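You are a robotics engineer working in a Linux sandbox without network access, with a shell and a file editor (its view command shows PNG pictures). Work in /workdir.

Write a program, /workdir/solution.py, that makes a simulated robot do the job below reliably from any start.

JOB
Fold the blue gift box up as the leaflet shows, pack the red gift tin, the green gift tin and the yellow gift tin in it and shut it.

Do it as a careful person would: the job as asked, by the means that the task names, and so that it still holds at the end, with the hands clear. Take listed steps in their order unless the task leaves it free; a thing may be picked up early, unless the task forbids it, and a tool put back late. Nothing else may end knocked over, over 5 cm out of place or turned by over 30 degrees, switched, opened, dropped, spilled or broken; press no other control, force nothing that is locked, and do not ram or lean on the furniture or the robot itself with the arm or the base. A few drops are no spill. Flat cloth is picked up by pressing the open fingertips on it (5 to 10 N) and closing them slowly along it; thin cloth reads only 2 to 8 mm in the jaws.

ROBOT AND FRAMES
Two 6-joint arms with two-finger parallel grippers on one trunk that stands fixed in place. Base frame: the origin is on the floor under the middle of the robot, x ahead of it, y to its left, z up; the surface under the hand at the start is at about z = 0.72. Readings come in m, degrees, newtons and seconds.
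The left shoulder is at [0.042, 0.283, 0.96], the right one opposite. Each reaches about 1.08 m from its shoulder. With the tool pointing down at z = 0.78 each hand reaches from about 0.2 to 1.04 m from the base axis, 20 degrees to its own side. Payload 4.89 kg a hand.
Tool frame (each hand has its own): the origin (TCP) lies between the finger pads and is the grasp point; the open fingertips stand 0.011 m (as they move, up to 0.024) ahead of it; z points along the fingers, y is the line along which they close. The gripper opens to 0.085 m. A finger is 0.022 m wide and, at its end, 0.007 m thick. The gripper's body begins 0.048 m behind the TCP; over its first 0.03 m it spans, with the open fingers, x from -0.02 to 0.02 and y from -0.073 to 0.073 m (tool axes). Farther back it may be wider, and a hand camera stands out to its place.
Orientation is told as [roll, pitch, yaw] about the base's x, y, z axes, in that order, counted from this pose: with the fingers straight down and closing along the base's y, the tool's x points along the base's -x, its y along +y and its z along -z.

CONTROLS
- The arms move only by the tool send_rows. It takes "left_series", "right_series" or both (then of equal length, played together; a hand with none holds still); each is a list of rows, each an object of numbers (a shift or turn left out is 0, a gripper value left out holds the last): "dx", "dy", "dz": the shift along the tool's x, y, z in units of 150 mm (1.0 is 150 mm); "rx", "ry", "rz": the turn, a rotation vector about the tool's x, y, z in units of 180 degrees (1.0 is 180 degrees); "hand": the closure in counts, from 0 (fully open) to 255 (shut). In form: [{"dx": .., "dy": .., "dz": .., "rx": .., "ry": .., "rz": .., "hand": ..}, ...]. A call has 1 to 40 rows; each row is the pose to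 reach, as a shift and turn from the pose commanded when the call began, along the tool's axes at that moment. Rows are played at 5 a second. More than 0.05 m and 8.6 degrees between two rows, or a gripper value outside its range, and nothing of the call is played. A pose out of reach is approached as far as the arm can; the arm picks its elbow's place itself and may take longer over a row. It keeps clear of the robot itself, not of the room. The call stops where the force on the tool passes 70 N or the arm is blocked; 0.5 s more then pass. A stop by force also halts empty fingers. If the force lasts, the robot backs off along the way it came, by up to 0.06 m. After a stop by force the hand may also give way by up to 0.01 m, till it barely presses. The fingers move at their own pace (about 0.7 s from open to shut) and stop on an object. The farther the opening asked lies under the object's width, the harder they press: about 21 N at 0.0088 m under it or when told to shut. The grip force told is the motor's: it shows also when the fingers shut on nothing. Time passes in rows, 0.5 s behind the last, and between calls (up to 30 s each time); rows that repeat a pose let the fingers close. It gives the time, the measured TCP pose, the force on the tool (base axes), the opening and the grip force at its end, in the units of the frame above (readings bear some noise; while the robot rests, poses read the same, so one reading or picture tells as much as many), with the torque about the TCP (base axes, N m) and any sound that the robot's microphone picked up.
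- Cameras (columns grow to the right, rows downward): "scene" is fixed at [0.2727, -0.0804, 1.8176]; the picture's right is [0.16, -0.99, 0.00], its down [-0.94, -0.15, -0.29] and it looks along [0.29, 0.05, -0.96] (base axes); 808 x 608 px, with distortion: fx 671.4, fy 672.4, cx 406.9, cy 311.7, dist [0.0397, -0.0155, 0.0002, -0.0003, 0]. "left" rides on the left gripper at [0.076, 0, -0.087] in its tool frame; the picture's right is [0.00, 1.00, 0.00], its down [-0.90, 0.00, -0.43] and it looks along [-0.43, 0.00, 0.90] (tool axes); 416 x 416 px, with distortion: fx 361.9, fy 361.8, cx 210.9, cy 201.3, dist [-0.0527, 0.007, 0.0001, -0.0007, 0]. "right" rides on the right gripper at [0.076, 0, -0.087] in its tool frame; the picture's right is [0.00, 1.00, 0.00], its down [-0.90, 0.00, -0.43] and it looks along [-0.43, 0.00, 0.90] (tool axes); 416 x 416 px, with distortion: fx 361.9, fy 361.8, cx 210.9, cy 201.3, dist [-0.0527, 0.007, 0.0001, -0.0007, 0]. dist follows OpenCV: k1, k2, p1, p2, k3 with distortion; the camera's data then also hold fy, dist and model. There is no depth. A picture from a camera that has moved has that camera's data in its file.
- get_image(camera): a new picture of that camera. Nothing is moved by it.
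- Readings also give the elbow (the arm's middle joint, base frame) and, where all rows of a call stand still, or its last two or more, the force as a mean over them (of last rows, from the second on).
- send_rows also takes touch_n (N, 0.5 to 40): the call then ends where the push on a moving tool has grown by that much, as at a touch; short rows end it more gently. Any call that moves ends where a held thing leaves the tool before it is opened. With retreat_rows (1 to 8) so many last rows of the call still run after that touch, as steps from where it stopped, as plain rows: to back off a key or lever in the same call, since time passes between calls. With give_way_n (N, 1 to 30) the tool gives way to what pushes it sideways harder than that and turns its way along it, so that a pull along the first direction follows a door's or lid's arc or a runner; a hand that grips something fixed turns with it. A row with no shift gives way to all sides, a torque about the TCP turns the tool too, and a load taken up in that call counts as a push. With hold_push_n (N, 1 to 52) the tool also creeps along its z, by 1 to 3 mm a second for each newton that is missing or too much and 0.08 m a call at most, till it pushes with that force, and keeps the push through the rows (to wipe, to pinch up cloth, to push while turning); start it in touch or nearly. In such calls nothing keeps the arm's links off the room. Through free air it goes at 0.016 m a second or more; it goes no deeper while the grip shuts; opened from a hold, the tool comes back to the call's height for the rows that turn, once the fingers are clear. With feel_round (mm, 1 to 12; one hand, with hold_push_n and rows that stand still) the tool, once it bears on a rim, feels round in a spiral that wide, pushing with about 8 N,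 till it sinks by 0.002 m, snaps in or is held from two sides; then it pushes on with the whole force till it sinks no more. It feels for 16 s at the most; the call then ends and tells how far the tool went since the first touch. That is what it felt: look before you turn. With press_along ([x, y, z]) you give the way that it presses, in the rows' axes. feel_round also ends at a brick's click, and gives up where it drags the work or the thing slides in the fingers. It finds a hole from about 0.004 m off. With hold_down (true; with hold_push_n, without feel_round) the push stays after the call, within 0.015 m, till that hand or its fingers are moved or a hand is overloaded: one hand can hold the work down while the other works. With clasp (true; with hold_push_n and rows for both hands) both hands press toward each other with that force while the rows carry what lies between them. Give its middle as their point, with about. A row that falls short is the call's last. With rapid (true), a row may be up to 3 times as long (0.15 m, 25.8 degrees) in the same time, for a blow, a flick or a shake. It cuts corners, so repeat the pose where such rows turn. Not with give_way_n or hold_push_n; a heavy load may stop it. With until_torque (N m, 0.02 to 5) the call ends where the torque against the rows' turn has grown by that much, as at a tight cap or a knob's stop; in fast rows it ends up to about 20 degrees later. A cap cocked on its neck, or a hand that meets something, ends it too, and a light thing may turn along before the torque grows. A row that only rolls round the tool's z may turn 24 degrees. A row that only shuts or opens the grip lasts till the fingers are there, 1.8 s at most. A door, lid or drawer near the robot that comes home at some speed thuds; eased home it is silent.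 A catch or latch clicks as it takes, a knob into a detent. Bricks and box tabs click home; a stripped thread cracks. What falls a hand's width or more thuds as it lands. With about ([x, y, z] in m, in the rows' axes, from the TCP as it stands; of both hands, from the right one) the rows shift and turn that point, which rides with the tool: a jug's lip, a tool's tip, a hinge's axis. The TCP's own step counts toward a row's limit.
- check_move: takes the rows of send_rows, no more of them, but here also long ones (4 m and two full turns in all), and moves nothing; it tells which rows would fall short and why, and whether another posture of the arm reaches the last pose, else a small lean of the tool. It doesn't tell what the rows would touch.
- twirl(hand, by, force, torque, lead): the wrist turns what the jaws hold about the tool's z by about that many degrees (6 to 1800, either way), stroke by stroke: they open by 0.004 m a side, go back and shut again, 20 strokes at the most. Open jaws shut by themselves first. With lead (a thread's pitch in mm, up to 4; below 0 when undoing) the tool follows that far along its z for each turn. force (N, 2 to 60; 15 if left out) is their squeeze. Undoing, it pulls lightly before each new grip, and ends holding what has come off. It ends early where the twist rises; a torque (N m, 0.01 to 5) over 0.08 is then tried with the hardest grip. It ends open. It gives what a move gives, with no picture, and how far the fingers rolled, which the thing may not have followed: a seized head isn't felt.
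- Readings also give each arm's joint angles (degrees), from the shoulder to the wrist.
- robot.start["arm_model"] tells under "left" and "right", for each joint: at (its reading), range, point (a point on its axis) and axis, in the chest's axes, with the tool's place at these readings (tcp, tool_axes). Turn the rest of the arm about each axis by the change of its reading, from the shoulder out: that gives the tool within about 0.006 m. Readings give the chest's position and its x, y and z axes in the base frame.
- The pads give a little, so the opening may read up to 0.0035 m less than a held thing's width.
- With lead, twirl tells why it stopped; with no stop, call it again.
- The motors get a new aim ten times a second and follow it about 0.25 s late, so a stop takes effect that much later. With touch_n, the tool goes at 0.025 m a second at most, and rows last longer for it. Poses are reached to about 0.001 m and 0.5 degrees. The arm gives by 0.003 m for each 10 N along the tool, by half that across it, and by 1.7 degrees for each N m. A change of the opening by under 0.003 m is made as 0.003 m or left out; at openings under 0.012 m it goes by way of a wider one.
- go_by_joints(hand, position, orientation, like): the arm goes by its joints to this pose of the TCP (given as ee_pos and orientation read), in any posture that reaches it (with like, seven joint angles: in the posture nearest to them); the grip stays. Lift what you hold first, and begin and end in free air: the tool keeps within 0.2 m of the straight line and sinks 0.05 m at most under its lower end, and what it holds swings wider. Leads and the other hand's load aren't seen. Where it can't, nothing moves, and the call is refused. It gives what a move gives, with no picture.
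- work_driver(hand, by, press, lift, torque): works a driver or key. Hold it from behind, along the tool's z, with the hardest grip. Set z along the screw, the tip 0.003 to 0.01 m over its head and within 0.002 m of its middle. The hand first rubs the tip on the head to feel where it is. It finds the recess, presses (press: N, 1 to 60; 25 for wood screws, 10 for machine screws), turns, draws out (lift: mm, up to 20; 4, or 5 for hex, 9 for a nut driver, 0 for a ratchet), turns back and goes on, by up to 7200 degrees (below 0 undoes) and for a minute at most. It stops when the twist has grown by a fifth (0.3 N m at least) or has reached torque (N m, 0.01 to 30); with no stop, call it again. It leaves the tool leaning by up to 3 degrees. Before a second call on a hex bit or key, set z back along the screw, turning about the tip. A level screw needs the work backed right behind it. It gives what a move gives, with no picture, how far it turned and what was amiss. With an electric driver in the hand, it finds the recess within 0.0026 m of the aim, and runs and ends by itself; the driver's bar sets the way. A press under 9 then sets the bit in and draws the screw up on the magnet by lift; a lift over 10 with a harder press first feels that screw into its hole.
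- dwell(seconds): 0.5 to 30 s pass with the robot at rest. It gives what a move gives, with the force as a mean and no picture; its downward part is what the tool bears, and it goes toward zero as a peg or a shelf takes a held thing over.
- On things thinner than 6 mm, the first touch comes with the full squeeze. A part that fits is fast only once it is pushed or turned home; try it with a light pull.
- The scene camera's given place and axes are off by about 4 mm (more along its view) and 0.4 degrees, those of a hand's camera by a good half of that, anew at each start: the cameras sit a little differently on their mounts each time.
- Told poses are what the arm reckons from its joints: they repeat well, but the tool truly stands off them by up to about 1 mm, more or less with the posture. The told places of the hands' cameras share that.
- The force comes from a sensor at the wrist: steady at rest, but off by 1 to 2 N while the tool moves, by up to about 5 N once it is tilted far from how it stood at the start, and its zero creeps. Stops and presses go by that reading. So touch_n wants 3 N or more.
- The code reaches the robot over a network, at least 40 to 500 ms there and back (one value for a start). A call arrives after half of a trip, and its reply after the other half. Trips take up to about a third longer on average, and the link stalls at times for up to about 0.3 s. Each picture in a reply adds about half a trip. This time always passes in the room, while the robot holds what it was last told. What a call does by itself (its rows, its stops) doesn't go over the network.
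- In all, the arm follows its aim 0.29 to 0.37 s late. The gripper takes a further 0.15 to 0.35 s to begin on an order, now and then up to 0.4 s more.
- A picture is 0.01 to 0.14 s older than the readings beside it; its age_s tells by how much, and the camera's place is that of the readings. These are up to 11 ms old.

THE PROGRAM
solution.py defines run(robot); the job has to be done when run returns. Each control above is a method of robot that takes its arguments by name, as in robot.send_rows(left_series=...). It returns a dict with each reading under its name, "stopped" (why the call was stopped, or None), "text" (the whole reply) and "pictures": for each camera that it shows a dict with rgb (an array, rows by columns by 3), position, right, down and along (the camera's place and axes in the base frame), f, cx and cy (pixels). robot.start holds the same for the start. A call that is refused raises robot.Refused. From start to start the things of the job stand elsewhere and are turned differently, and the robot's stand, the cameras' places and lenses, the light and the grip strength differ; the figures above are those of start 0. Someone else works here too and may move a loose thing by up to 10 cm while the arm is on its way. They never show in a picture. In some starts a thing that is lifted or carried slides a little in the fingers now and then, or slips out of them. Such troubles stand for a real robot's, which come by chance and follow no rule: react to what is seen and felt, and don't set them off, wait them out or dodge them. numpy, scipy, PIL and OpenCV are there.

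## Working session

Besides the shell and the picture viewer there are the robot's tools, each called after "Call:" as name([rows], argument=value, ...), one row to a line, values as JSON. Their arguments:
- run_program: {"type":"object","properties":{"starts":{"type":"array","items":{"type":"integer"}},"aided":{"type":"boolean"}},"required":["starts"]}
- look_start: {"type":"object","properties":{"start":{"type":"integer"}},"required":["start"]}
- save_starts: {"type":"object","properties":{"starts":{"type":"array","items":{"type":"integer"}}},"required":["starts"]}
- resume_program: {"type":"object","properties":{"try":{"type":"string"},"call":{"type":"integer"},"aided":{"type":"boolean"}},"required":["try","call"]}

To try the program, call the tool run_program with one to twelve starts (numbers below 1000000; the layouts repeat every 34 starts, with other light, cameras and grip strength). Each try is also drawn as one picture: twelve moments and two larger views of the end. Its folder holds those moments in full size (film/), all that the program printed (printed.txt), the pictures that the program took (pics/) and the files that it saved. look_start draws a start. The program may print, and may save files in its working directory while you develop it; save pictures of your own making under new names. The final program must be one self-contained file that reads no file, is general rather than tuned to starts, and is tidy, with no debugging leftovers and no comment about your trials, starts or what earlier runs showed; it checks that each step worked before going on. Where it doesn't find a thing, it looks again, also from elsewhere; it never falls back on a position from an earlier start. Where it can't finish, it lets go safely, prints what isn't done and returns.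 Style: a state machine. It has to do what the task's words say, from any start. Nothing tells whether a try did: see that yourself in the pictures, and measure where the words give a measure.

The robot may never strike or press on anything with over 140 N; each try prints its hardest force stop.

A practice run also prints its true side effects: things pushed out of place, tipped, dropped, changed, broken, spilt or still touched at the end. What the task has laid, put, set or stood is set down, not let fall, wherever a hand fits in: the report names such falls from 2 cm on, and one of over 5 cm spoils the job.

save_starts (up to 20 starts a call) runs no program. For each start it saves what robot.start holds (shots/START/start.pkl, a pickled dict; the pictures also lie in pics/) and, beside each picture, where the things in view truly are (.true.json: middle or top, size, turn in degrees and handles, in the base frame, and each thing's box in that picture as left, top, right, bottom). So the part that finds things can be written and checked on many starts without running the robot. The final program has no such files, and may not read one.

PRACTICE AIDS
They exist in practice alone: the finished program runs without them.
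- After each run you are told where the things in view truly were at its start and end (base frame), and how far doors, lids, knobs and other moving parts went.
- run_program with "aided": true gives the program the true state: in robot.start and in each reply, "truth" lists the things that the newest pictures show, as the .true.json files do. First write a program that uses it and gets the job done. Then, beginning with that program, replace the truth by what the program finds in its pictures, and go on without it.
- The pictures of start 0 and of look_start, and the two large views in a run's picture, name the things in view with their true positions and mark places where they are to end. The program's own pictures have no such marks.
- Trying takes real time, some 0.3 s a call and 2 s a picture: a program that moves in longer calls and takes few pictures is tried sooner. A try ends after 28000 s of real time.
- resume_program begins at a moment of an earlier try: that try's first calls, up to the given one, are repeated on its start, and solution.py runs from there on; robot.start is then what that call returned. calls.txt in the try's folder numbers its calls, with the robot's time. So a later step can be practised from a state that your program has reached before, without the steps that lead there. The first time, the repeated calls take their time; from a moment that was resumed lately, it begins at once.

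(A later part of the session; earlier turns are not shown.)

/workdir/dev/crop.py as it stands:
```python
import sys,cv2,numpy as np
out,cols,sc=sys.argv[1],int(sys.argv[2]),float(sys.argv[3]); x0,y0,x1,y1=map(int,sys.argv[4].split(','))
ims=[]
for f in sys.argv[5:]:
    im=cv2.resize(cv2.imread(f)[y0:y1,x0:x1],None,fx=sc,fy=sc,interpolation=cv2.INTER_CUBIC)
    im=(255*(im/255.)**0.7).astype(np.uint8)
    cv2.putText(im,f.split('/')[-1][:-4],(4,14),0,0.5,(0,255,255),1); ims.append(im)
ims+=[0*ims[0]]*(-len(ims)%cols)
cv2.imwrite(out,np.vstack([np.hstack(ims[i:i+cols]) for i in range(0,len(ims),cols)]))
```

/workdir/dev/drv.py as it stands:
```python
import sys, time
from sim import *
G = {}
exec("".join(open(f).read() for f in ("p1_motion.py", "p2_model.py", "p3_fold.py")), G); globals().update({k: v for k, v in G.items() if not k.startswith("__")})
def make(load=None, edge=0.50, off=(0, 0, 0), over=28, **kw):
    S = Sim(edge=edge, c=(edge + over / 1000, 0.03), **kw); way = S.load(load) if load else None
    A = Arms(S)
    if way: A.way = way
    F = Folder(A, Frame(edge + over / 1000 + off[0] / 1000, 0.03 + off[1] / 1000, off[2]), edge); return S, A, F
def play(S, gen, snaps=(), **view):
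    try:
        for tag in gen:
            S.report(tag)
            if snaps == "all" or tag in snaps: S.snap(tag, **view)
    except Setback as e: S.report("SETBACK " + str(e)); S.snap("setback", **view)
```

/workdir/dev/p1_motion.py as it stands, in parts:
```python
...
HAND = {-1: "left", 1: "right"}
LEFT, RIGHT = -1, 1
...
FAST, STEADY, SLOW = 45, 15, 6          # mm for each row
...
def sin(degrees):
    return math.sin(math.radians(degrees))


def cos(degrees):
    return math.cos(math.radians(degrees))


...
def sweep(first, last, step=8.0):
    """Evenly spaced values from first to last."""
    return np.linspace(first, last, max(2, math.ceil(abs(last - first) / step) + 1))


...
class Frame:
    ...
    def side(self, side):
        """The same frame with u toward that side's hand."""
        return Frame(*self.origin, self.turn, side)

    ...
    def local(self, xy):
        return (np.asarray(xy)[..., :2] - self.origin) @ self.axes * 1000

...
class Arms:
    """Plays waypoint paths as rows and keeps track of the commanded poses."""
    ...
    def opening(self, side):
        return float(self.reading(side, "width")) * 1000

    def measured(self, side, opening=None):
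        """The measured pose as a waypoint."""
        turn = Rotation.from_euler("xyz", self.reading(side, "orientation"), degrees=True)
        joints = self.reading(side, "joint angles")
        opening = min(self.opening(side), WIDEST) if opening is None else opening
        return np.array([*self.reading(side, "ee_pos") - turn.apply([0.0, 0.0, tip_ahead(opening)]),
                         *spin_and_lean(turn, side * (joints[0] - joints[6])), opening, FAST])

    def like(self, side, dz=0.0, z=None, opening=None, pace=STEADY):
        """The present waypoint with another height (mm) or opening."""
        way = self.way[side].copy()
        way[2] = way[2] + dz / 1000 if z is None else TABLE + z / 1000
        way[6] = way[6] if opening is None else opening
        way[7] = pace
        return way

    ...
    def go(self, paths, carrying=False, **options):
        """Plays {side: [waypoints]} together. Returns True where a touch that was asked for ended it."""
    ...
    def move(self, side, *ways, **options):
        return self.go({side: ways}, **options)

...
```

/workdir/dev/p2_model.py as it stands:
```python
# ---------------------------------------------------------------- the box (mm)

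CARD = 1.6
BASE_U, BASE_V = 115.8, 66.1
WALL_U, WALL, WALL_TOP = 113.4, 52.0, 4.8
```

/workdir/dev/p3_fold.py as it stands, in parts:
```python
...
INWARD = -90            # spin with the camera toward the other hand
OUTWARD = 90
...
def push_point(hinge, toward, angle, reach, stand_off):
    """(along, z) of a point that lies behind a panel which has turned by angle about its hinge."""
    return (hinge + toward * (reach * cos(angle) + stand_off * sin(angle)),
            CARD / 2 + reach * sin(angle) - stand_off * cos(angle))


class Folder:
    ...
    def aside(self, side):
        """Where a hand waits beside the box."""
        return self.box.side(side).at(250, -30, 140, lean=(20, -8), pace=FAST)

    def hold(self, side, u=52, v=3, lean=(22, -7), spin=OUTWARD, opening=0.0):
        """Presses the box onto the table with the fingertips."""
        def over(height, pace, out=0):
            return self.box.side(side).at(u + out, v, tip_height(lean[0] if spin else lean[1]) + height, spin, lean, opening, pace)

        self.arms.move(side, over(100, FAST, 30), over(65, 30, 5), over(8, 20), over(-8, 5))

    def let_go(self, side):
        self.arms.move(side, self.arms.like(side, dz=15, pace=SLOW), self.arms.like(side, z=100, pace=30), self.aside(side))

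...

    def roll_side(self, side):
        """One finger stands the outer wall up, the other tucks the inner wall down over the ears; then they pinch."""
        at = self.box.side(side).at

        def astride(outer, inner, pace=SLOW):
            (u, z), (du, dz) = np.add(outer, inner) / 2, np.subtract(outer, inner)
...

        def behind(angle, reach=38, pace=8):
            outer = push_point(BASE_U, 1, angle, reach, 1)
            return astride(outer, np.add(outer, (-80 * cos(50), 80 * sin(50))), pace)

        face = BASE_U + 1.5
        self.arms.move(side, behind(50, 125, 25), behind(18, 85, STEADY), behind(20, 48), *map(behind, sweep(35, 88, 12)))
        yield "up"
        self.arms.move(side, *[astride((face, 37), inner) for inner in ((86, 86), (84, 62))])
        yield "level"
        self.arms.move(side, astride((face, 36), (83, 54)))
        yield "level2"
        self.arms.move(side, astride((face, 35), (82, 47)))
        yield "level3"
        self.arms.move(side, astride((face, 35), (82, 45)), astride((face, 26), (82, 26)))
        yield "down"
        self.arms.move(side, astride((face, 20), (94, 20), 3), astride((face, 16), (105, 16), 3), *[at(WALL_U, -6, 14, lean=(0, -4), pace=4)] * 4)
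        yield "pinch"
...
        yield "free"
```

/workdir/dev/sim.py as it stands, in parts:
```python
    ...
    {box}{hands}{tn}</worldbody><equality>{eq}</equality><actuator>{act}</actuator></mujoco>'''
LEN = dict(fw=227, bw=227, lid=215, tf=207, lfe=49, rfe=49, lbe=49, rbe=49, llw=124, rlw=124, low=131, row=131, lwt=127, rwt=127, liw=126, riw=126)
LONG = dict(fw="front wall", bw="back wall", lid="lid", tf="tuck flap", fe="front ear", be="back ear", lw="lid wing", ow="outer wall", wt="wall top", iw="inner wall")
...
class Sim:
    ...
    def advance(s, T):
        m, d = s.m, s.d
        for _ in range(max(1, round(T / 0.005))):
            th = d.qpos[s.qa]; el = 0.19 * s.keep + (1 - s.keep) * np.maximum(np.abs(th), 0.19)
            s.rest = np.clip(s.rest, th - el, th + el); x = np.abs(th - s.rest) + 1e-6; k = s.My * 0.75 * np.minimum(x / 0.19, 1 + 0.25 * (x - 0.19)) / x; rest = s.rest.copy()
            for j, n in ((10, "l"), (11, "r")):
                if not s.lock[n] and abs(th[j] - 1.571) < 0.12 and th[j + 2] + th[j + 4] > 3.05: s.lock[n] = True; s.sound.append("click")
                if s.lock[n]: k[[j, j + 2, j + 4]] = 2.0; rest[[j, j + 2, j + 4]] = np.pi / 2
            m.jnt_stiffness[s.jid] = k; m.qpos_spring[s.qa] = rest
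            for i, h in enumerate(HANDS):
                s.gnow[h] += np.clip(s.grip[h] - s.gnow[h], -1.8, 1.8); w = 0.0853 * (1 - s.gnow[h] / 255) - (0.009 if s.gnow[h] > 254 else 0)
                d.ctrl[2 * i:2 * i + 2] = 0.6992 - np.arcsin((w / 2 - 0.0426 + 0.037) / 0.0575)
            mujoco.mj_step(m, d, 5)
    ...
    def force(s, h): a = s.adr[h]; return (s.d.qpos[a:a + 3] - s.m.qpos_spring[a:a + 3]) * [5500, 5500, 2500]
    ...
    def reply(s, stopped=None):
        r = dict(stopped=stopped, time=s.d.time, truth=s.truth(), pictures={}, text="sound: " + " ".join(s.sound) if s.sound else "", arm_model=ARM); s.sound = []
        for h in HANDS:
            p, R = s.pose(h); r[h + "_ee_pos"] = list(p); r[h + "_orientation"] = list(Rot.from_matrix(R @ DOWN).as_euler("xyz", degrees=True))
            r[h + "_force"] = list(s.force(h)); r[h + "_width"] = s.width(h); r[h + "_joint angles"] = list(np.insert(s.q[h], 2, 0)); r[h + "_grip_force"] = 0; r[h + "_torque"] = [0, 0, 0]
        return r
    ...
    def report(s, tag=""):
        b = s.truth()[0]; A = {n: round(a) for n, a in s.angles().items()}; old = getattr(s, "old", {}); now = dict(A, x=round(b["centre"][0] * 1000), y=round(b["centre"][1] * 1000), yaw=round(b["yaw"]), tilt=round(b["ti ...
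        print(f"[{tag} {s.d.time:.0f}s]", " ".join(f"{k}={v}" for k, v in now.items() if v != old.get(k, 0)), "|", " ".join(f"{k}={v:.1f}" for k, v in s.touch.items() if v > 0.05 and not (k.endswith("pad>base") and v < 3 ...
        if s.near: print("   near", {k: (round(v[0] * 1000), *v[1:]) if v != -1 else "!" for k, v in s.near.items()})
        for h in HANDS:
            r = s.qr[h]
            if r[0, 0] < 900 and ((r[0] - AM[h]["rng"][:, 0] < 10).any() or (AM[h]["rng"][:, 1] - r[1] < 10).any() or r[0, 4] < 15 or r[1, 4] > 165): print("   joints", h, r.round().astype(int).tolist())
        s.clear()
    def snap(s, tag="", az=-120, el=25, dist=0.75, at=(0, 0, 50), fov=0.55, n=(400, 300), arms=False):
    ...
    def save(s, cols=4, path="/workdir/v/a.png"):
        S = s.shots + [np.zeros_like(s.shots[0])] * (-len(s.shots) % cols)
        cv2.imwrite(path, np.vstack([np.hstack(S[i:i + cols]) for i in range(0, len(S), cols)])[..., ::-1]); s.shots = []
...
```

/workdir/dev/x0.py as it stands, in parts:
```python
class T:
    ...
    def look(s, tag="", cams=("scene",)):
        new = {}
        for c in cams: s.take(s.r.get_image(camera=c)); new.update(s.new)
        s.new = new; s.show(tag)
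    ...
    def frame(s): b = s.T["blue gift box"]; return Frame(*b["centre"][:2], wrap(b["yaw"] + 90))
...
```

Call:
resume_program(try="runs/012_start31", call=13, aided=true)

```text
start 31: the program ran to its end; ended at 251 s after 97 calls; force stops 0; side effects: none; picture: runs/015_start31/film.png
truly, at the start (base frame, m): blue gift box middle [0.694, 0.019, 0.721], turned -87.0 degrees; red gift tin middle [0.671, -0.384, 0.731], turned 179.0 degrees; blue gift box inside top [0.698, 0.02, 0.722], turned -87.0 degrees; green gift tin middle [0.825, -0.295, 0.731], turned -81.0 degrees; yellow gift tin middle [0.856, 0.404, 0.731], turned 53.0 degrees; blue gift box right front ear middle [0.61, -0.127, 0.721], turned to -0.0 degrees (shut 90.0, open 0.0); blue gift box left inner wall middle [0.685, 0.217, 0.721], turned to 0.0 degrees (shut 90.0, open 0.0); blue gift box right inner wall middle [0.703, -0.179, 0.721], turned to 0.0 degrees (shut 90.0, open 0.0); blue gift box left wall top middle [0.686, 0.189, 0.721], turned to 0.0 degrees (shut 90.0, open 0.0); blue gift box right wall top middle [0.701, -0.151, 0.721], turned to 0.0 degrees (shut 90.0, open 0.0); blue gift box left outer wall middle [0.687, 0.161, 0.721], turned to 0.0 degrees (shut 90.0, open 0.0); blue gift box right outer wall middle [0.7, -0.122, 0.721], turned to 0.0 degrees (shut 90.0, open 0.0); blue gift box left front ear middle [0.597, 0.158, 0.721], turned to -0.0 degrees (shut 90.0, open 0.0); blue gift box left back ear middle [0.778, 0.166, 0.721], turned to 0.0 degrees (shut 90.0, open 0.0); blue gift box front wall middle [0.602, 0.015, 0.721], turned to 0.0 degrees (shut 90.0, open 0.0); blue gift box right back ear middle [0.791, -0.119, 0.721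], turned to 0.0 degrees (shut 90.0, open 0.0)
truly, at the end (base frame, m): blue gift box middle [0.573, -0.001, 0.721], turned -90.0 degrees; red gift tin middle [0.671, -0.384, 0.731], turned 179.0 degrees; blue gift box inside top [0.577, -0.001, 0.722], turned -90.0 degrees; green gift tin middle [0.825, -0.295, 0.731], turned -81.0 degrees; yellow gift tin middle [0.856, 0.404, 0.731], turned 53.0 degrees; blue gift box right wall top middle [0.574, -0.155, 0.76], turned to 29.8 degrees (shut 90.0, open 0.0); blue gift box right inner wall middle [0.573, -0.135, 0.777], turned to 68.9 degrees (shut 90.0, open 0.0); blue gift box left wall top middle [0.572, 0.149, 0.763], turned to 29.0 degrees (shut 90.0, open 0.0); blue gift box left inner wall middle [0.572, 0.128, 0.779], turned to 68.3 degrees (shut 90.0, open 0.0); blue gift box left lid wing middle [0.648, 0.126, 0.841], turned to 12.2 degrees (shut 90.0, open 0.0); blue gift box right lid wing middle [0.654, -0.127, 0.84], turned to 0.0 degrees (shut 90.0, open 0.0); blue gift box right outer wall middle [0.573, -0.135, 0.739], turned to 44.0 degrees (shut 90.0, open 0.0); blue gift box left outer wall middle [0.572, 0.132, 0.741], turned to 50.0 degrees (shut 90.0, open 0.0); blue gift box right front ear middle [0.533, -0.119, 0.749], turned to 80.8 degrees (shut 90.0, open 0.0); blue gift box left front ear middle [0.532, 0.116, 0.749], turned to 82.4 degrees (shut 90.0, open 0.0); blue gift box left back ear middle [0.612, 0.117, 0.749], turned to 81.7 degrees (shut 90.0, open 0.0)
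truly, parts that move: blue gift box right front ear turns from 90 (shut) to 0 (open) degrees: -0 at the start, -71.9 to 145.9 on the way, 80.8 at the end; blue gift box left inner wall turns from 90 (shut) to 0 (open) degrees: 0 at the start, -0.2 to 122 on the way, 68.3 at the end; blue gift box right inner wall turns from 90 (shut) to 0 (open) degrees: 0 at the start, -0.3 to 121.6 on the way, 68.9 at the end; blue gift box left wall top turns from 90 (shut) to 0 (open) degrees: 0 at the start, 0 to 58.2 on the way, 29 at the end; blue gift box right wall top turns from 90 (shut) to 0 (open) degrees: 0 at the start, 0 to 59.1 on the way, 29.8 at the end; blue gift box left outer wall turns from 90 (shut) to 0 (open) degrees: 0 at the start, 0 to 90.9 on the way, 50 at the end; blue gift box right outer wall turns from 90 (shut) to 0 (open) degrees: 0 at the start, -0.1 to 90.8 on the way, 44 at the end; blue gift box left front ear turns from 90 (shut) to 0 (open) degrees: -0 at the start, -71.9 to 147.8 on the way, 82.4 at the end
2 20] [-2 -2 -2] clicks 0
level t=174 ([0.573, -0.001, 0.721], -89.0, 0) rwt=8 riw=76 row=89 rfe=89 rbe=90 lbe=77 lfe=78 bw=75 fw=76 F [-1  2 20] [-2 -2  1] clicks 0
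level2 t=176 ([0.573, -0.001, 0.721], -89.0, 0) rwt=8 riw=87 row=90 rfe=90 rbe=90 lbe=77 lfe=78 bw=76 fw=76 F [ 0  2 20] [-1 -2  4] clicks 0
level3 t=178 ([0.573, -0.001, 0.721], -89.0, 0) rwt=11 riw=93 row=91 rfe=92 rbe=91 lbe=77 lfe=78 bw=77 fw=77 F [ 0  2 20] [ 0 -3  6] clicks 0
down t=181 ([0.573, -0.001, 0.721], -89.0, 0) riw=109 rwt=18 row=90 rfe=90 rbe=90 lbe=77 lfe=78 bw=79 fw=79 F [ 1  2 19] [-6 -1 24] clicks 0
pinch t=186 ([0.573, -0.001, 0.721], -89.0, 0) rwt=59 riw=120 row=90 rfe=90 rbe=90 lbe=77 lfe=78 bw=83 fw=83 F [ 0  1 19] [-3 -1 15] clicks 0
free t=191 ([0.573, -0.001, 0.721], -89.0, 0) lbe=77 lfe=78 bw=84 fw=84 llw=12 rwt=30 riw=69 F [ 0  3 20] [ 0 -1  0] clicks 0
swapped t=201 ([0.572, -0.001, 0.721], -89.0, 0) rbe=82 rfe=83 row=50 riw=69 bw=83 rwt=30 fw=84 llw=12 F [1 1 0] [-3 -2 17] clicks 0
crease:twist t=213 ([0.573, 0.0, 0.721], -90.0, 0) liw=100 lfe=78 low=16 lbe=77 rbe=80 rfe=82 row=50 riw=69 rwt=30 bw=81 fw=83 F [-2  6  0] [-1  0 16] clicks 0
crease:rest t=222 ([0.573, 0.0, 0.721], -90.0, 0) row=50 rbe=77 rfe=79 riw=69 liw=52 rwt=30 bw=77 fw=79 lwt=4 llw=12 lfe=78 F [ 0 -1  0] [-1 -2 16] clicks 0
up t=228 ([0.573, 0.0, 0.721], -90.0, 0) liw=52 low=83 lfe=88 lbe=88 row=50 rbe=76 riw=69 rfe=78 rwt=30 bw=75 fw=78 F [1 4 2] [-1 -1 16] clicks 0
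level t=230 ([0.573, -0.001, 0.721], -90.0, 0) liw=78 low=89 lfe=89 lbe=89 row=50 rbe=76 riw=69 rfe=78 rwt=30 bw=75 fw=78 F [2 2 2] [-1 -1 16] clicks 0
level2 t=232 ([0.573, -0.001, 0.721], -90.0, 0) lwt=7 liw=87 low=90 lfe=90 lbe=91 row=50 rbe=76 rfe=78 riw=69 rwt=30 bw=76 F [1 1 4] [-1 -1 16] clicks 0
level3 t=234 ([0.573, -0.001, 0.721], -90.0, 0) lwt=8 liw=97 low=91 lfe=92 lbe=92 rbe=76 row=48 rfe=77 riw=69 rwt=30 bw=77 F [1 1 5] [-1 -2 16] clicks 0
down t=236 ([0.573, 0.0, 0.721], -90.0, 0) liw=110 low=90 lfe=90 lbe=90 rbe=77 row=46 rfe=77 riw=69 bw=79 rwt=30 fw=79 F [-2 -2 18] [ 0 -1 16] clicks 0
pinch t=240 ([0.573, 0.0, 0.721], -90.0, 0) lwt=58 liw=120 low=90 lfe=90 lbe=90 rbe=80 rfe=80 row=44 riw=69 bw=83 fw=83 F [-2 -1 17] [ 0 -1 16] clicks 0
free t=245 ([0.573, 0.0, 0.721], -90.0, 0) rbe=80 rfe=81 row=44 riw=69 bw=83 fw=84 rwt=30 liw=68 llw=12 F [1 1 0] [-1 -1 16] clicks 0
end t=250 ([0.573, -0.001, 0.721], -90.0, 0) rwt=30 riw=69 liw=68 llw=12 row=44 low=50 rfe=81 lfe=82 rbe=80 lbe=82 lwt=29 F [1 1 0] [0 0 0] clicks 0
```

```bash
cd /workdir; cat runs/015_start31/printed.txt | cut -c1-200 | head -16; ls runs/015_start31/pics | grep png | tr '\n' ' '; grep -n send_rows runs/015_start31/calls.txt | awk -F: '{print $2}' | cut -d' ' -f1,2 | tr '\n' ';'
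```

```text
start t=36 ([0.574, 0.0, 0.721], -90.0, 0) llw=13 bw=46 F [3 5 2] [-1  0 -1] clicks 0
back over t=52 ([0.572, -0.001, 0.721], -89.0, 0) bw=156 rbe=-32 lid=2 llw=12 F [ 1  1 29] [-2  2 20] clicks 0
back rest t=64 ([0.569, -0.001, 0.721], -88.0, 0) llw=12 lbe=-16 rbe=-16 F [0 1 1] [0 0 0] clicks 0
front:over t=82 ([0.572, -0.001, 0.721], -90.0, 0) lfe=-72 fw=162 rfe=-72 bw=82 rbe=-16 lbe=-16 lid=1 F [4 0 9] [ 1 -1 15] clicks 0
front:rest t=86 ([0.572, -0.001, 0.721], -90.0, 0) bw=82 fw=84 rbe=-16 rfe=-34 lid=1 llw=12 F [0 0 1] [ 1 -1 15] clicks 0
lfe:over t=95 ([0.572, -0.001, 0.721], -90.0, 0) lfe=148 bw=82 fw=79 rbe=-16 rfe=-34 lbe=-16 F [1 3 2] [ 1  0 15] clicks 0
lfe:rest t=98 ([0.572, -0.001, 0.721], -90.0, 0) bw=82 fw=78 rbe=-16 rfe=-34 lid=1 F [1 2 1] [ 1 -2 15] clicks 0
lbe:over t=107 ([0.572, -0.001, 0.721], -90.0, 0) lbe=145 lfe=78 bw=78 llw=12 fw=78 rbe=-16 F [1 2 2] [ 1 -1 15] clicks 0
lbe:rest t=111 ([0.572, -0.001, 0.721], -90.0, 0) bw=78 fw=78 rbe=-16 rfe=-34 lid=1 llw=12 F [1 2 1] [ 0 -2 15] clicks 0
rfe:rest t=132 ([0.571, -0.001, 0.721], -90.0, 0) lbe=77 lfe=78 bw=78 fw=78 llw=12 F [-3  3 21] [-1 -1 -1] clicks 0
rbe:rest t=144 ([0.571, -0.001, 0.721], -90.0, 0) lbe=77 lfe=78 bw=76 fw=78 llw=12 F [-3  2 20] [-1  0 -1] clicks 0
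crease:fork t=152 ([0.573, -0.001, 0.721], -89.0, 0) lbe=77 lfe=78 row=34 bw=76 fw=78 rfe=76 rbe=76 F [-1  2 20] [-3 -4  0] clicks 0
crease:twist t=156 ([0.573, -0.001, 0.721], -89.0, 0) riw=99 rfe=78 row=14 rwt=16 rbe=76 lbe=77 lfe=78 bw=76 fw=78 F [-1  2 20] [ 0 -4  4] clicks 0
crease:raise t=160 ([0.573, -0.001, 0.721], -89.0, 0) riw=49 rwt=6 lbe=77 lfe=78 rfe=84 row=71 rbe=84 bw=75 fw=77 F [ 0  2 20] [-1 -1  4] clicks 0
crease:rest t=165 ([0.573, -0.001, 0.721], -89.0, 0) lbe=77 lfe=78 riw=51 bw=75 fw=77 rwt=5 rfe=76 row=34 F [-1  2 20] [ 0 -1  0] clicks 0
up t=171 ([0.573, -0.001, 0.721], -89.0, 0) riw=51 rwt=5 row=87 rfe=89 rbe=89 lbe=77 lfe=78 bw=74 fw=77 F [-1  2 20] [-2 -2 -2] clicks 0
018_scene.png 019_scene.png 024_scene.png 025_left.png 026_right.png 030_scene.png 031_left.png 032_right.png 037_scene.png 039_scene.png 042_scene.png 044_scene.png 047_scene.png 049_scene.png 057_scene.png 061_scene.png 063_scene.png 065_scene.png 067_scene.png 069_scene.png 071_scene.png 072_left.png 073_right.png 075_scene.png 076_left.png 077_right.png 079_scene.png 080_left.png 081_right.png 083_scene.png 084_left.png 085_right.png 087_scene.png 088_left.png 089_right.png 091_scene.png 092_left.png 093_right.png 095_scene.png 096_left.png 097_right.png 101_scene.png 105_scene.png 108_scene.png 110_scene.png 112_scene.png 114_scene.png 116_scene.png 118_scene.png 120_scene.png 122_scene.png 124_scene.png 125_left.png 126_right.png 1 7.5;3 12.5;4 18.9;5 20.8;7 23.6;8 28.0;10 31.9;11 33.4;12 35.4;15 43.5;16 51.6;20 59.8;21 64.4;25 68.8;26 77.7;27 81.5;29 86.4;31 95.2;33 98.5;35 107.0;37 110.6;39 112.6;40 115.6;41 120.7;42 129.1;43 132.1;45 140.6;46 144.5;48 151.9;50 156.0;52 159.9;54 164.7;56 170.6;60 173.8;64 175.9;68 178.1;72 181.2;76 185.6;80 190.8;84 196.2;85 201.3;87 209.4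;88 213.2;90 217.2;91 221.6;93 227.7;95 230.1;97 231.6;99 233.8;101 236.3;103 240.1;105 245.1;107 249.9;
```

```bash
cd /workdir; python dev/crop.py v/a.png 3 1.15 0,0,416,416 runs/015_start31/pics/0{85,89,93}_right.png runs/015_start31/pics/0{84,88,92}_left.png
```

```text
(no output)
```

View /workdir/v/a.png

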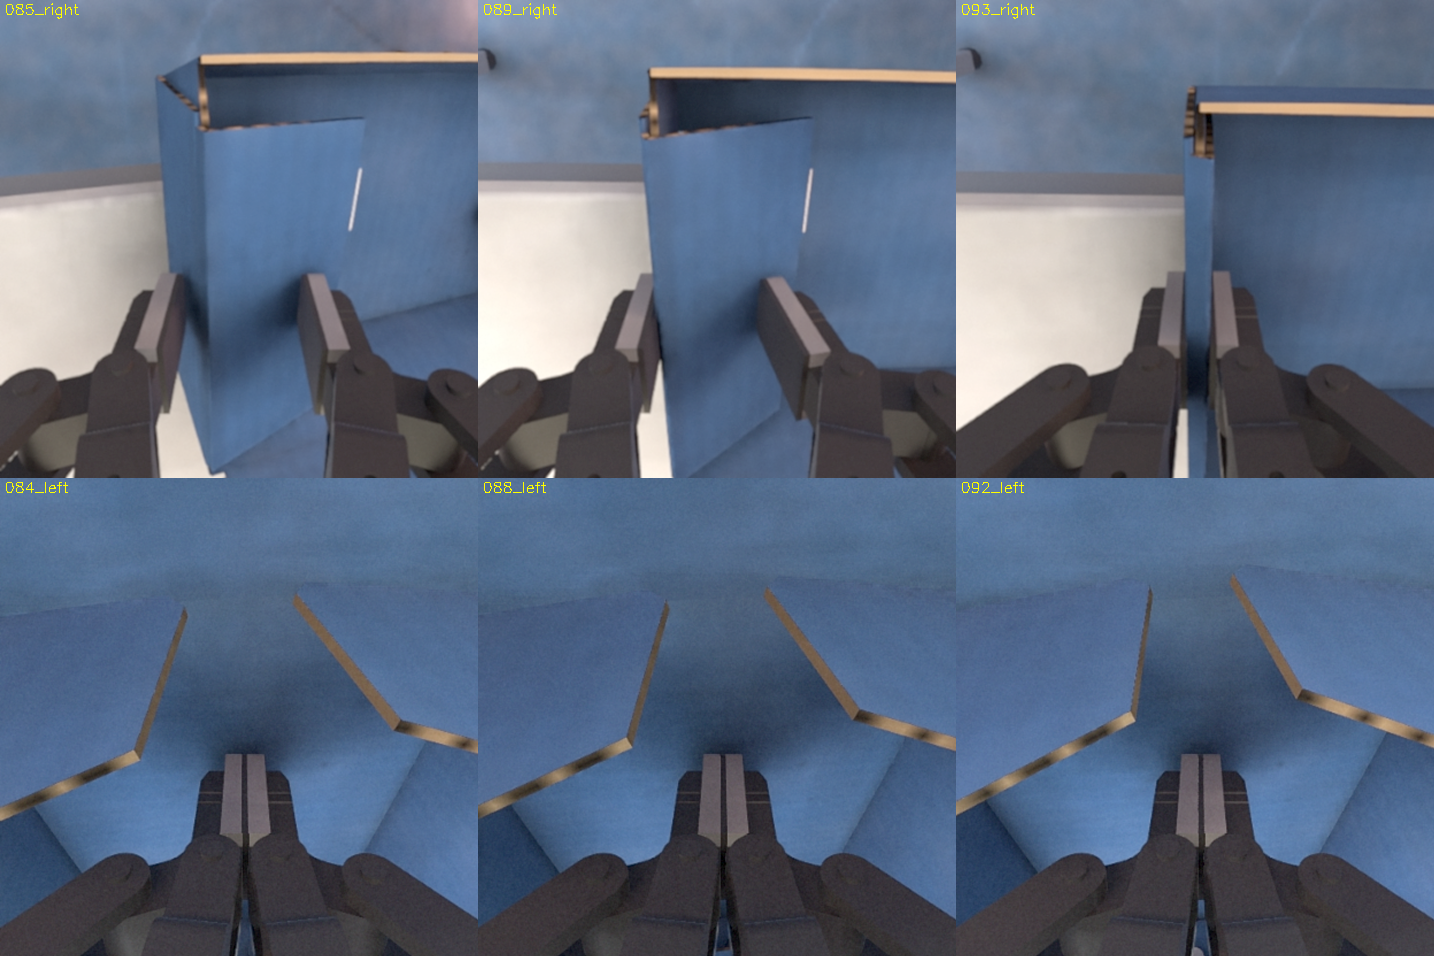

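```bash
cd /workdir/dev; cat > x1.py <<'EOF'
def run(robot):
    A = Arms(robot); t = T(robot, A); EDGE = 0.555; ALL = ("scene", "left", "right")
    t.look("start", ALL); F = Folder(A, t.frame(), EDGE)
    A.way[LEFT][6] = 0; A.way[RIGHT][6] = 0; L = F.box.side(LEFT).at
    print(A.opening(RIGHT), A.reply["right_grip_force"], F.box.local(A.way[RIGHT]), A.way[RIGHT][2])
    try:
        A.move(LEFT, A.like(LEFT, dz=20, pace=SLOW), A.like(LEFT, z=70)); A.way[LEFT] = A.measured(LEFT, 0)
        t.look("lifted", ALL)
        A.move(LEFT, L(122, 0, 75, OUTWARD, (10, 0), 56), L(122, 0, 56, OUTWARD, (10, 0), 56, SLOW), L(122, 0, 42, OUTWARD, (10, 0), 50, 4))
        t.look("ears", ALL); print(A.opening(RIGHT), A.reply["text"][-200:])
        for k in range(2):
            A.move(RIGHT, A.like(RIGHT, dz=-4, pace=2)); t.look("down", ALL); print(A.opening(RIGHT), A.reply["text"][-200:])
        A.move(RIGHT, *[A.like(RIGHT, opening=24)] * 3); t.look("open", ALL); print(A.reply["text"][-200:])
    except Setback as e: print(e); t.look("setback", ALL)
EOF
cat p1_motion.py p2_model.py p3_fold.py x0.py x1.py > ../solution.py
```

```text
(no output)
```

Call:
resume_program(try="runs/015_start31", call=76, aided=true)

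```text
start 31: the program ran to its end; ended at 203 s after 23 calls; force stops 0; side effects: tin gift left front ear is still touched; tin gift left back ear is still touched; tin gift right inner is still touched; tin gift left dust is still touched; picture: runs/016_start31/film.png
truly, at the start (base frame, m): blue gift box middle [0.694, 0.019, 0.721], turned -87.0 degrees; red gift tin middle [0.671, -0.384, 0.731], turned 179.0 degrees; blue gift box inside top [0.698, 0.02, 0.722], turned -87.0 degrees; green gift tin middle [0.825, -0.295, 0.731], turned -81.0 degrees; yellow gift tin middle [0.856, 0.404, 0.731], turned 53.0 degrees; blue gift box right front ear middle [0.61, -0.127, 0.721], turned to -0.0 degrees (shut 90.0, open 0.0); blue gift box left inner wall middle [0.685, 0.217, 0.721], turned to 0.0 degrees (shut 90.0, open 0.0); blue gift box right inner wall middle [0.703, -0.179, 0.721], turned to 0.0 degrees (shut 90.0, open 0.0); blue gift box left wall top middle [0.686, 0.189, 0.721], turned to 0.0 degrees (shut 90.0, open 0.0); blue gift box right wall top middle [0.701, -0.151, 0.721], turned to 0.0 degrees (shut 90.0, open 0.0); blue gift box left outer wall middle [0.687, 0.161, 0.721], turned to 0.0 degrees (shut 90.0, open 0.0); blue gift box right outer wall middle [0.7, -0.122, 0.721], turned to 0.0 degrees (shut 90.0, open 0.0); blue gift box left front ear middle [0.597, 0.158, 0.721], turned to -0.0 degrees (shut 90.0, open 0.0); blue gift box left back ear middle [0.778, 0.166, 0.721], turned to 0.0 degrees (shut 90.0, open 0.0); blue gift box front wall middle [0.602, 0.015, 0.721], turned to 0.0 degrees (shut 90.0, open 0.0); blue gift box right back ear middle [0.791, -0.119, 0.721], turned to 0.0 degrees (shut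 90.0, open 0.0)
truly, at the end (base frame, m): blue gift box middle [0.573, -0.001, 0.721], turned -89.0 degrees; red gift tin middle [0.671, -0.384, 0.731], turned 179.0 degrees; blue gift box inside top [0.577, -0.001, 0.722], turned -89.0 degrees; green gift tin middle [0.825, -0.295, 0.731], turned -81.0 degrees; yellow gift tin middle [0.856, 0.404, 0.731], turned 53.0 degrees; blue gift box right outer wall middle [0.574, -0.117, 0.747], turned to 89.4 degrees (shut 90.0, open 0.0); blue gift box right inner wall middle [0.574, -0.107, 0.751], turned to 113.0 degrees (shut 90.0, open 0.0); blue gift box right wall top middle [0.574, -0.115, 0.775], turned to 54.9 degrees (shut 90.0, open 0.0); blue gift box right front ear middle [0.538, -0.115, 0.746], turned to 89.6 degrees (shut 90.0, open 0.0); blue gift box left back ear middle [0.608, 0.12, 0.745], turned to 75.8 degrees (shut 90.0, open 0.0); blue gift box left front ear middle [0.534, 0.119, 0.745], turned to 77.3 degrees (shut 90.0, open 0.0); blue gift box left outer wall middle [0.571, 0.141, 0.721], turned to 0.0 degrees (shut 90.0, open 0.0); blue gift box left wall top middle [0.57, 0.17, 0.721], turned to 0.1 degrees (shut 90.0, open 0.0); blue gift box left lid wing middle [0.64, 0.127, 0.841], turned to 2.3 degrees (shut 90.0, open 0.0); blue gift box left inner wall middle [0.57, 0.198, 0.721], turned to -0.0 degrees (shut 90.0, open 0.0); blue gift box right lid wing middle [0.644, -0.127, 0.841], turned to 0.0 degrees (shut 90.0, open 0.0)
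truly, parts that move: blue gift box right front ear turns from 90 (shut) to 0 (open) degrees: -0 at the start, -71.9 to 145.9 on the way, 89.6 at the end; blue gift box left inner wall turns from 90 (shut) to 0 (open) degrees: 0 at the start, 0 to 0 on the way, -0 at the end; blue gift box right inner wall turns from 90 (shut) to 0 (open) degrees: 0 at the start, -0.3 to 121.6 on the way, 113 at the end; blue gift box left wall top turns from 90 (shut) to 0 (open) degrees: 0 at the start, 0 to 0.1 on the way, 0.1 at the end; blue gift box right wall top turns from 90 (shut) to 0 (open) degrees: 0 at the start, 0 to 62.8 on the way, 54.9 at the end; blue gift box left outer wall turns from 90 (shut) to 0 (open) degrees: 0 at the start, 0 to 0 on the way, 0 at the end; blue gift box right outer wall turns from 90 (shut) to 0 (open) degrees: 0 at the start, -0.1 to 90.8 on the way, 89.4 at the end; blue gift box left front ear turns from 90 (shut) to 0 (open) degrees: -0 at the start, -71.9 to 147.8 on the way, 77.3 at the end
start t=186 ([0.573, -0.001, 0.721], -89.0, 0) rwt=59 riw=120 row=90 rfe=90 rbe=90 lbe=77 lfe=78 bw=83 fw=83 F [ 0  1 19] [-3 -1 15] clicks 0
10.1 18.4 [112.21665817  -5.00935882] 0.7403665143040354
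lifted t=189 ([0.573, -0.001, 0.721], -89.0, 0) rwt=61 riw=119 row=90 rfe=90 lbe=77 lfe=78 llw=12 bw=84 fw=84 rbe=90 F [1 1 0] [-3 -3 14] clicks 0
ears t=194 ([0.573, -0.001, 0.721], -89.0, 0) rwt=61 riw=119 row=90 rfe=90 rbe=90 lbe=76 lfe=77 llw=3 F [1 1 6] [-4 -3 14] clicks 0
6.3 0.2791, -0.3388, 1.315]
left joints allow a turn about the tool's z of: [100.0, -250.0]
chest position: [-0.0004, 0.0001, 0.9601]
chest axes: [[1.0, 0.0, 0.0005], [0.0, 1.0, 0.0], [-0.0005, 0.0, 1.0]]
down t=196 ([0.573, -0.001, 0.721], -89.0, 0) rwt=61 riw=119 row=90 rfe=90 lbe=76 lfe=77 llw=3 F [0 1 6] [-4 -5 24] clicks 0
6.3 .2791, -0.3388, 1.315]
right joints allow a turn about the tool's z of: [150.0, -190.0]
chest position: [-0.0005, 0.0001, 0.9601]
chest axes: [[1.0, 0.0, 0.0006], [0.0, 1.0, 0.0], [-0.0006, 0.0, 1.0]]
down t=198 ([0.573, -0.001, 0.721], -89.0, 0) riw=117 rwt=63 row=90 rfe=90 lbe=76 lfe=78 llw=3 F [0 1 6] [-3 -5 25] clicks 0
6.3 0.281, -0.3391, 1.314]
right joints allow a turn about the tool's z of: [150.0, -190.0]
chest position: [-0.0006, 0.0001, 0.9601]
chest axes: [[1.0, 0.0, 0.0007], [0.0, 1.0, 0.0], [-0.0007, 0.0, 1.0]]
open t=202 ([0.573, -0.001, 0.721], -89.0, 0) row=89 riw=113 rwt=55 rfe=90 lbe=76 lfe=77 llw=2 F [0 0 6] [0 0 0] clicks 0
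.288, -0.3362, 1.3091]
right joints allow a turn about the tool's z of: [150.0, -190.0]
chest position: [-0.0001, 0.0001, 0.9601]
chest axes: [[1.0, 0.0, 0.0001], [0.0, 1.0, 0.0], [-0.0001, 0.0, 1.0]]
```

```bash
cd /workdir/dev; sed -i 's/1 + 0.25 \* (x - 0.19)/1 + 0.1 * (x - 0.19)/; s/liw=126, riw=126/liw=120, riw=120/' sim.py
python - <<'EOF'
s=open("p3_fold.py").read()
a=s.index("    def roll_side(self")
s=s[:a]+'''    def press_ears(self, side):
        """Lays the fingers across one side's ears: that stands both walls upright and holds the box."""
        def across(u, z, opening, pace):
            return self.box.side(side).at(u - 16, 0, z + 11 / sin(68) - 16 * cos(68) / sin(68), INWARD, (68, 0), opening, pace)

        self.arms.move(side, across(210, 110, 68, FAST), across(125, 72, 68, 25), across(121, 56, 68, SLOW),
                       across(117, 50, 56, 2), across(114, 45, 54, 2))

    def leave_ears(self, side):
        self.arms.move(side, self.arms.like(side, dz=25, pace=8), self.box.side(side).at(200, 0, 110, INWARD, (60, 0), 54, 30), self.aside(side))

    def roll_side(self, side):
        """One finger stands the outer wall up, the other tucks the inner wall down over the ears; then they pinch."""
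        at = self.box.side(side).at

        def astride(outer, inner, pace=SLOW):
            (u, z), (du, dz) = np.add(outer, inner) / 2, np.subtract(outer, inner)
            return at(u, -6, z, lean=(math.degrees(math.atan2(-dz, du)), -4), opening=math.hypot(du, dz), pace=pace)

        def behind(angle, reach=38, pace=8):
            outer = push_point(BASE_U, 1, angle, reach, 1)
            return astride(outer, np.add(outer, (-80 * cos(55), 80 * sin(55))), pace)

        face = BASE_U + 1.2
        self.arms.move(side, behind(50, 125, 25), behind(18, 85, STEADY), behind(20, 48), behind(35, 46), behind(48, 42), *map(behind, sweep(60, 88, 12)))
        yield "up"
        self.arms.move(side, *[astride((face, 40), inner) for inner in ((95, 88), (98, 64))])
        yield "level"
        self.arms.move(side, astride((face, 40), (98, 52), 4))
        yield "level2"
        self.arms.move(side, astride((face, 39), (97, 42), 4))
        yield "level3"
        self.arms.move(side, astride((face, 30), (97, 30), 4), astride((face, 16), (102, 16), 4))
        yield "down"
        self.arms.move(side, astride((123, 15), (110.5, 12), 3))
        yield "home"
        self.arms.move(side, *[at(WALL_U, -6, 12, lean=(0, -4), pace=4)] * 4)
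        yield "pinch"
        self.arms.move(side, *[at(WALL_U, -6, 14, lean=(0, -4), opening=30)] * 3, at(WALL_U, -15, 90, lean=(0, -4), opening=30, pace=30), self.aside(side))
        yield "free"
'''
open("p3_fold.py","w").write(s)
EOF
cat > t4.py <<'EOF'
from drv import *
for w in (76,):
    S,A,F=make(edge=0.555,over=18,angles=dict(bw=w,fw=w,lfe=77,lbe=77,rfe=77,rbe=77,row=34,rwt=5,riw=51))
    A.go({s:[F.aside(s)] for s in HAND}); S.report("start")
    F.press_ears(LEFT); S.report("ears"); print(S.force("left")); S.snap("ears",az=-130,arms=True); 
    play(S,F.roll_side(RIGHT),["level","level3","home"],az=-80,el=10,dist=0.5,at=(60,0,50))
    F.leave_ears(LEFT); S.report("left")
S.save(2)
EOF
python t4.py | cut -c1-220
```

```text
[start 2s] fw=76 bw=76 lfe=77 rfe=77 lbe=77 rbe=77 row=34 rwt=5 riw=51 x=573 y=30 yaw=-90 lock= | 
[ears 8s] fw=82 bw=82 lid=-1 lfe=74 lbe=74 | l:back>lfe=4.9 l:back>lbe=5.2
[-0.08132848  0.56971937 10.86209673]
[up 13s] fw=78 bw=76 lfe=75 rfe=78 lbe=75 rbe=78 low=7 row=37 rwt=7 riw=53 y=38 tilt=7 | l:back>lfe=4.8 l:back>lbe=5.2 r:pad>row=0.8 r:pad>rwt=0.1 r:palm>riw=0.3
   near {'table': (19, 'right:couplern', 'table', 10.5)}
[level 14s] fw=77 bw=78 lfe=78 rfe=77 lbe=77 low=6 row=30 rwt=1 riw=74 x=574 y=40 tilt=6 | l:elbowp>lfe=0.7 l:back>lbe=1.4 l:elbown>lbe=1.2 r:pad>row=8.3 l:back>lfe=0.3 r:linkp>riw=24.9 r:pad>rwt=15.0
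[level2 16s] lbe=76 rbe=77 row=35 rwt=13 riw=76 y=39 | l:back>lbe=1.6 l:elbown>lbe=0.8 r:pad>row=5.7 r:pad>rwt=21.9 r:linkp>riw=25.3
[level3 17s] fw=76 lfe=77 rbe=78 row=50 rwt=21 | l:back>lbe=1.6 l:elbown>lbe=0.8 r:pad>rwt=23.3 r:linkp>riw=25.3 l:back>lfe=0.1
[down 19s] fw=77 lfe=72 rfe=80 lbe=72 rbe=81 low=1 row=58 rwt=26 riw=77 x=573 y=40 tilt=1 | l:back>lfe=0.5 l:back>lbe=2.1 l:elbown>lbe=1.0 r:pad>rwt=23.4 r:linkp>riw=25.0
[home 20s] fw=80 bw=80 lfe=65 rfe=94 lbe=65 rbe=94 low=0 row=67 rwt=24 riw=84 y=35 tilt=0 | l:back>lfe=1.5 l:back>lbe=1.4 r:pad>rwt=22.6 r:linkp>riw=28.3
[pinch 21s] bw=79 lfe=68 rfe=82 lbe=68 rbe=81 row=58 rwt=23 riw=80 x=572 y=37 | l:back>lfe=1.2 l:back>lbe=2.2 r:pad>rwt=23.5 r:linkp>riw=24.7
[free 24s] fw=77 bw=75 lfe=76 rfe=78 lbe=49 rbe=78 low=10 row=34 lwt=3 rwt=10 liw=3 riw=73 x=542 y=-119 yaw=-88 tilt=24 | l:back>lfe=0.8 l:back>lbe=2.2 r:pad>rwt=23.4 r:linkp>riw=25.7 l:pad>lfe=0.3 r:pad>row=5.4
[left 28s] fw=76 lbe=48 x=543 tilt=25 | r:pad>row=5.6 r:pad>rwt=18.1 r:linkp>riw=25.2
```

View /workdir/v/a.png

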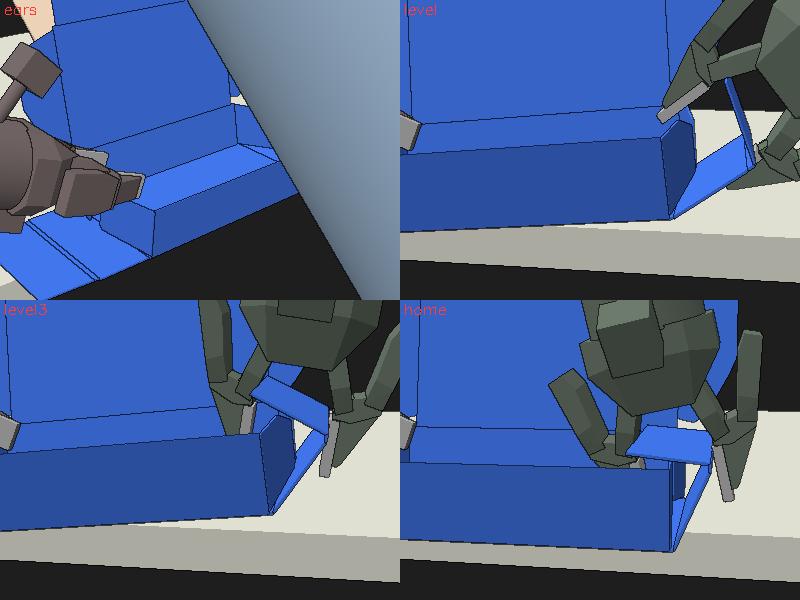

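```bash
cd /workdir/dev; python - <<'EOF'
s=open("p3_fold.py").read()
a=s.index("    def press_ears(self"); b=s.index("    def roll_side(self")
s=s[:a]+'''    def press_ears(self, side):
        """Moves a holding hand onto the ears beside it, which draws both walls upright."""
        def above(u, z, opening, pace):
            return self.box.side(side).at(u, -2, z, OUTWARD, (14, 0), opening, pace)

        self.arms.move(side, self.arms.like(side, dz=15, pace=SLOW), above(75, 75, 0, 25), above(121, 72, 60, 20), above(121, 57, 60, SLOW),
                       above(119, 48, 50, 3), above(118, 40, 48, 3))

'''+s[b:]
s=s.replace("for inner in ((95, 88), (98, 64))","for inner in ((95, 88), (97, 62))")
open("p3_fold.py","w").write(s)
EOF
cat > t4.py <<'EOF'
from drv import *
for w,off in ((76,(0,0,0)),(74,(0,2.5,0)),(74,(0,-2.5,0))):
    S,A,F=make(edge=0.555,over=18,off=off,angles=dict(bw=w,fw=w,lfe=77,lbe=77,rfe=77,rbe=77,row=34,rwt=5,riw=51))
    A.go({s:[F.aside(s)] for s in HAND}); F.hold(LEFT); S.report("start")
    for tag in F.roll_side(RIGHT):
        S.report(tag)
        if tag=="level": F.press_ears(LEFT); S.report("ears"); 
    F.let_go(LEFT); S.report("left")
EOF
python t4.py | cut -c1-220
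```

```text
[start 6s] fw=76 bw=75 lid=-1 lfe=77 rfe=77 lbe=77 rbe=77 row=34 rwt=5 riw=51 x=573 y=30 yaw=-90 lock= | 
[up 12s] rfe=88 rbe=88 row=87 | r:pad>row=1.9 r:pad>rwt=0.1
   near {'table': (19, 'right:couplern', 'table', 9.3)}
[level 13s] rfe=92 rbe=93 row=91 rwt=14 riw=61 | r:pad>row=1.5 r:pad>riw=2.3
[ears 18s] fw=82 bw=81 lfe=79 rfe=90 lbe=79 rbe=90 row=90 rwt=15 | r:pad>riw=2.2 l:pad>lfe=19.0 l:pad>lbe=15.5
[level2 18s] rwt=31 riw=77 | l:pad>lfe=19.1 l:pad>lbe=15.5 r:pad>riw=2.9
[level3 20s] bw=82 lid=0 rfe=89 row=88 rwt=54 riw=79 | l:pad>lfe=19.4 l:pad>lbe=15.4 r:pad>riw=2.6 r:pad>row=1.2
[down 22s] fw=83 rbe=89 row=89 rwt=45 riw=120 | l:pad>lfe=19.9 l:pad>lbe=14.9 r:pad>row=2.2 r:pad>riw=2.7
[home 23s] fw=85 bw=85 lid=1 tf=-1 lfe=80 rfe=90 lbe=80 rbe=90 row=91 rwt=90 riw=91 x=572 lock=r | l:pad>lfe=20.0 l:pad>lbe=15.2 r:pad>row=12.6 r:pad>riw=4.6
[pinch 24s] lid=0 tf=0 rfe=89 rbe=89 row=89 | l:pad>lfe=16.5 l:pad>lbe=16.1 r:pad>row=29.4 r:pad>riw=29.1
[free 27s] riw=90 | l:pad>lfe=16.2 l:pad>lbe=15.8
[left 31s] lfe=78 lbe=78 | l:pad>lfe=9.8 l:pad>lbe=9.0
[start 6s] fw=74 bw=73 lid=-1 lfe=77 rfe=77 lbe=77 rbe=77 row=34 rwt=5 riw=51 x=573 y=30 yaw=-90 lock= | 
[up 12s] rfe=90 rbe=91 row=90 rwt=4 | r:pad>row=2.6
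   near {'table': (19, 'right:couplern', 'table', 9.3)}
[level 13s] rfe=99 rbe=100 row=93 rwt=12 riw=59 | r:pad>row=3.6 r:pad>riw=2.9
[ears 18s] fw=80 bw=79 lfe=80 rfe=93 lbe=79 rbe=93 row=91 rwt=15 riw=60 | r:pad>riw=2.6 l:pad>lfe=18.5 l:pad>lbe=15.6 r:pad>row=2.3
[level2 18s] rwt=29 riw=77 | l:pad>lfe=18.9 l:pad>lbe=15.5 r:pad>row=2.0 r:pad>riw=2.7
[level3 20s] bw=80 rwt=36 riw=93 | l:pad>lfe=19.1 l:pad>lbe=15.3 r:pad>row=1.8 r:pad>riw=4.5
[down 22s] fw=81 rfe=89 rbe=89 row=89 rwt=35 riw=117 | l:pad>lfe=19.1 l:pad>lbe=15.1 r:pad>row=10.3 r:pad>riw=21.5
[home 23s] rwt=36 riw=121 | l:pad>lfe=19.0 l:pad>lbe=14.9 r:pad>row=10.3 r:pad>rwt=3.1 r:pad>riw=45.4
[pinch 24s] bw=81 lid=0 lfe=79 rwt=37 riw=122 | l:pad>lfe=19.2 l:pad>lbe=14.6 r:pad>row=12.1 r:pad>rwt=2.0 r:pad>riw=34.4
[free 27s] fw=82 lfe=76 rfe=80 lbe=76 rbe=79 row=47 rwt=16 riw=62 x=572 y=28 | l:pad>lfe=19.4 l:pad>lbe=14.9 r:pad>riw=10.8
[left 31s] fw=74 bw=73 lid=-2 lfe=78 rfe=78 lbe=78 rbe=78 rwt=15 riw=61 | l:pad>lfe=10.2 l:pad>lbe=8.1
[start 6s] fw=74 bw=73 lid=-1 lfe=77 rfe=77 lbe=77 rbe=77 row=34 rwt=5 riw=51 x=573 y=30 yaw=-90 lock= | 
[up 12s] rfe=87 rbe=87 row=83 | r:pad>row=2.0
   near {'table': (19, 'right:couplern', 'table', 9.3)}
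[level 13s] fw=75 bw=74 rfe=90 rbe=92 row=89 rwt=14 riw=62 | r:pad>row=2.5 r:pad>riw=3.5
[ears 18s] fw=82 bw=80 lfe=79 rfe=89 lbe=79 rbe=89 rwt=15 | r:pad>riw=3.1 l:pad>lfe=20.9 l:pad>lbe=15.6
[level2 18s] row=88 rwt=34 riw=77 | l:pad>lfe=20.9 l:pad>lbe=15.5 r:pad>riw=3.0
[level3 20s] bw=81 rwt=47 riw=88 | l:pad>lfe=21.4 l:pad>lbe=15.4 r:pad>riw=3.9
[down 22s] row=89 rwt=45 riw=116 | l:pad>lfe=21.7 l:pad>lbe=15.0 r:pad>riw=18.7
[home 23s] lid=0 lfe=75 lbe=76 riw=121 y=27 | l:pad>lfe=21.0 l:pad>lbe=13.9 r:pad>row=11.2 r:pad>riw=31.2
[pinch 24s] rwt=46 riw=123 | l:pad>lfe=20.4 l:pad>lbe=13.3 r:pad>row=14.7 r:pad>riw=27.6
[free 27s] fw=83 bw=82 lfe=74 rfe=80 lbe=75 rbe=79 row=43 rwt=21 riw=63 y=26 | l:pad>lfe=19.9 l:pad>lbe=15.8 r:pad>riw=4.2
[left 31s] fw=74 bw=73 lid=-2 lfe=77 rfe=78 lbe=77 rbe=78 rwt=20 riw=62 | l:pad>lfe=11.7 l:pad>lbe=8.5
```

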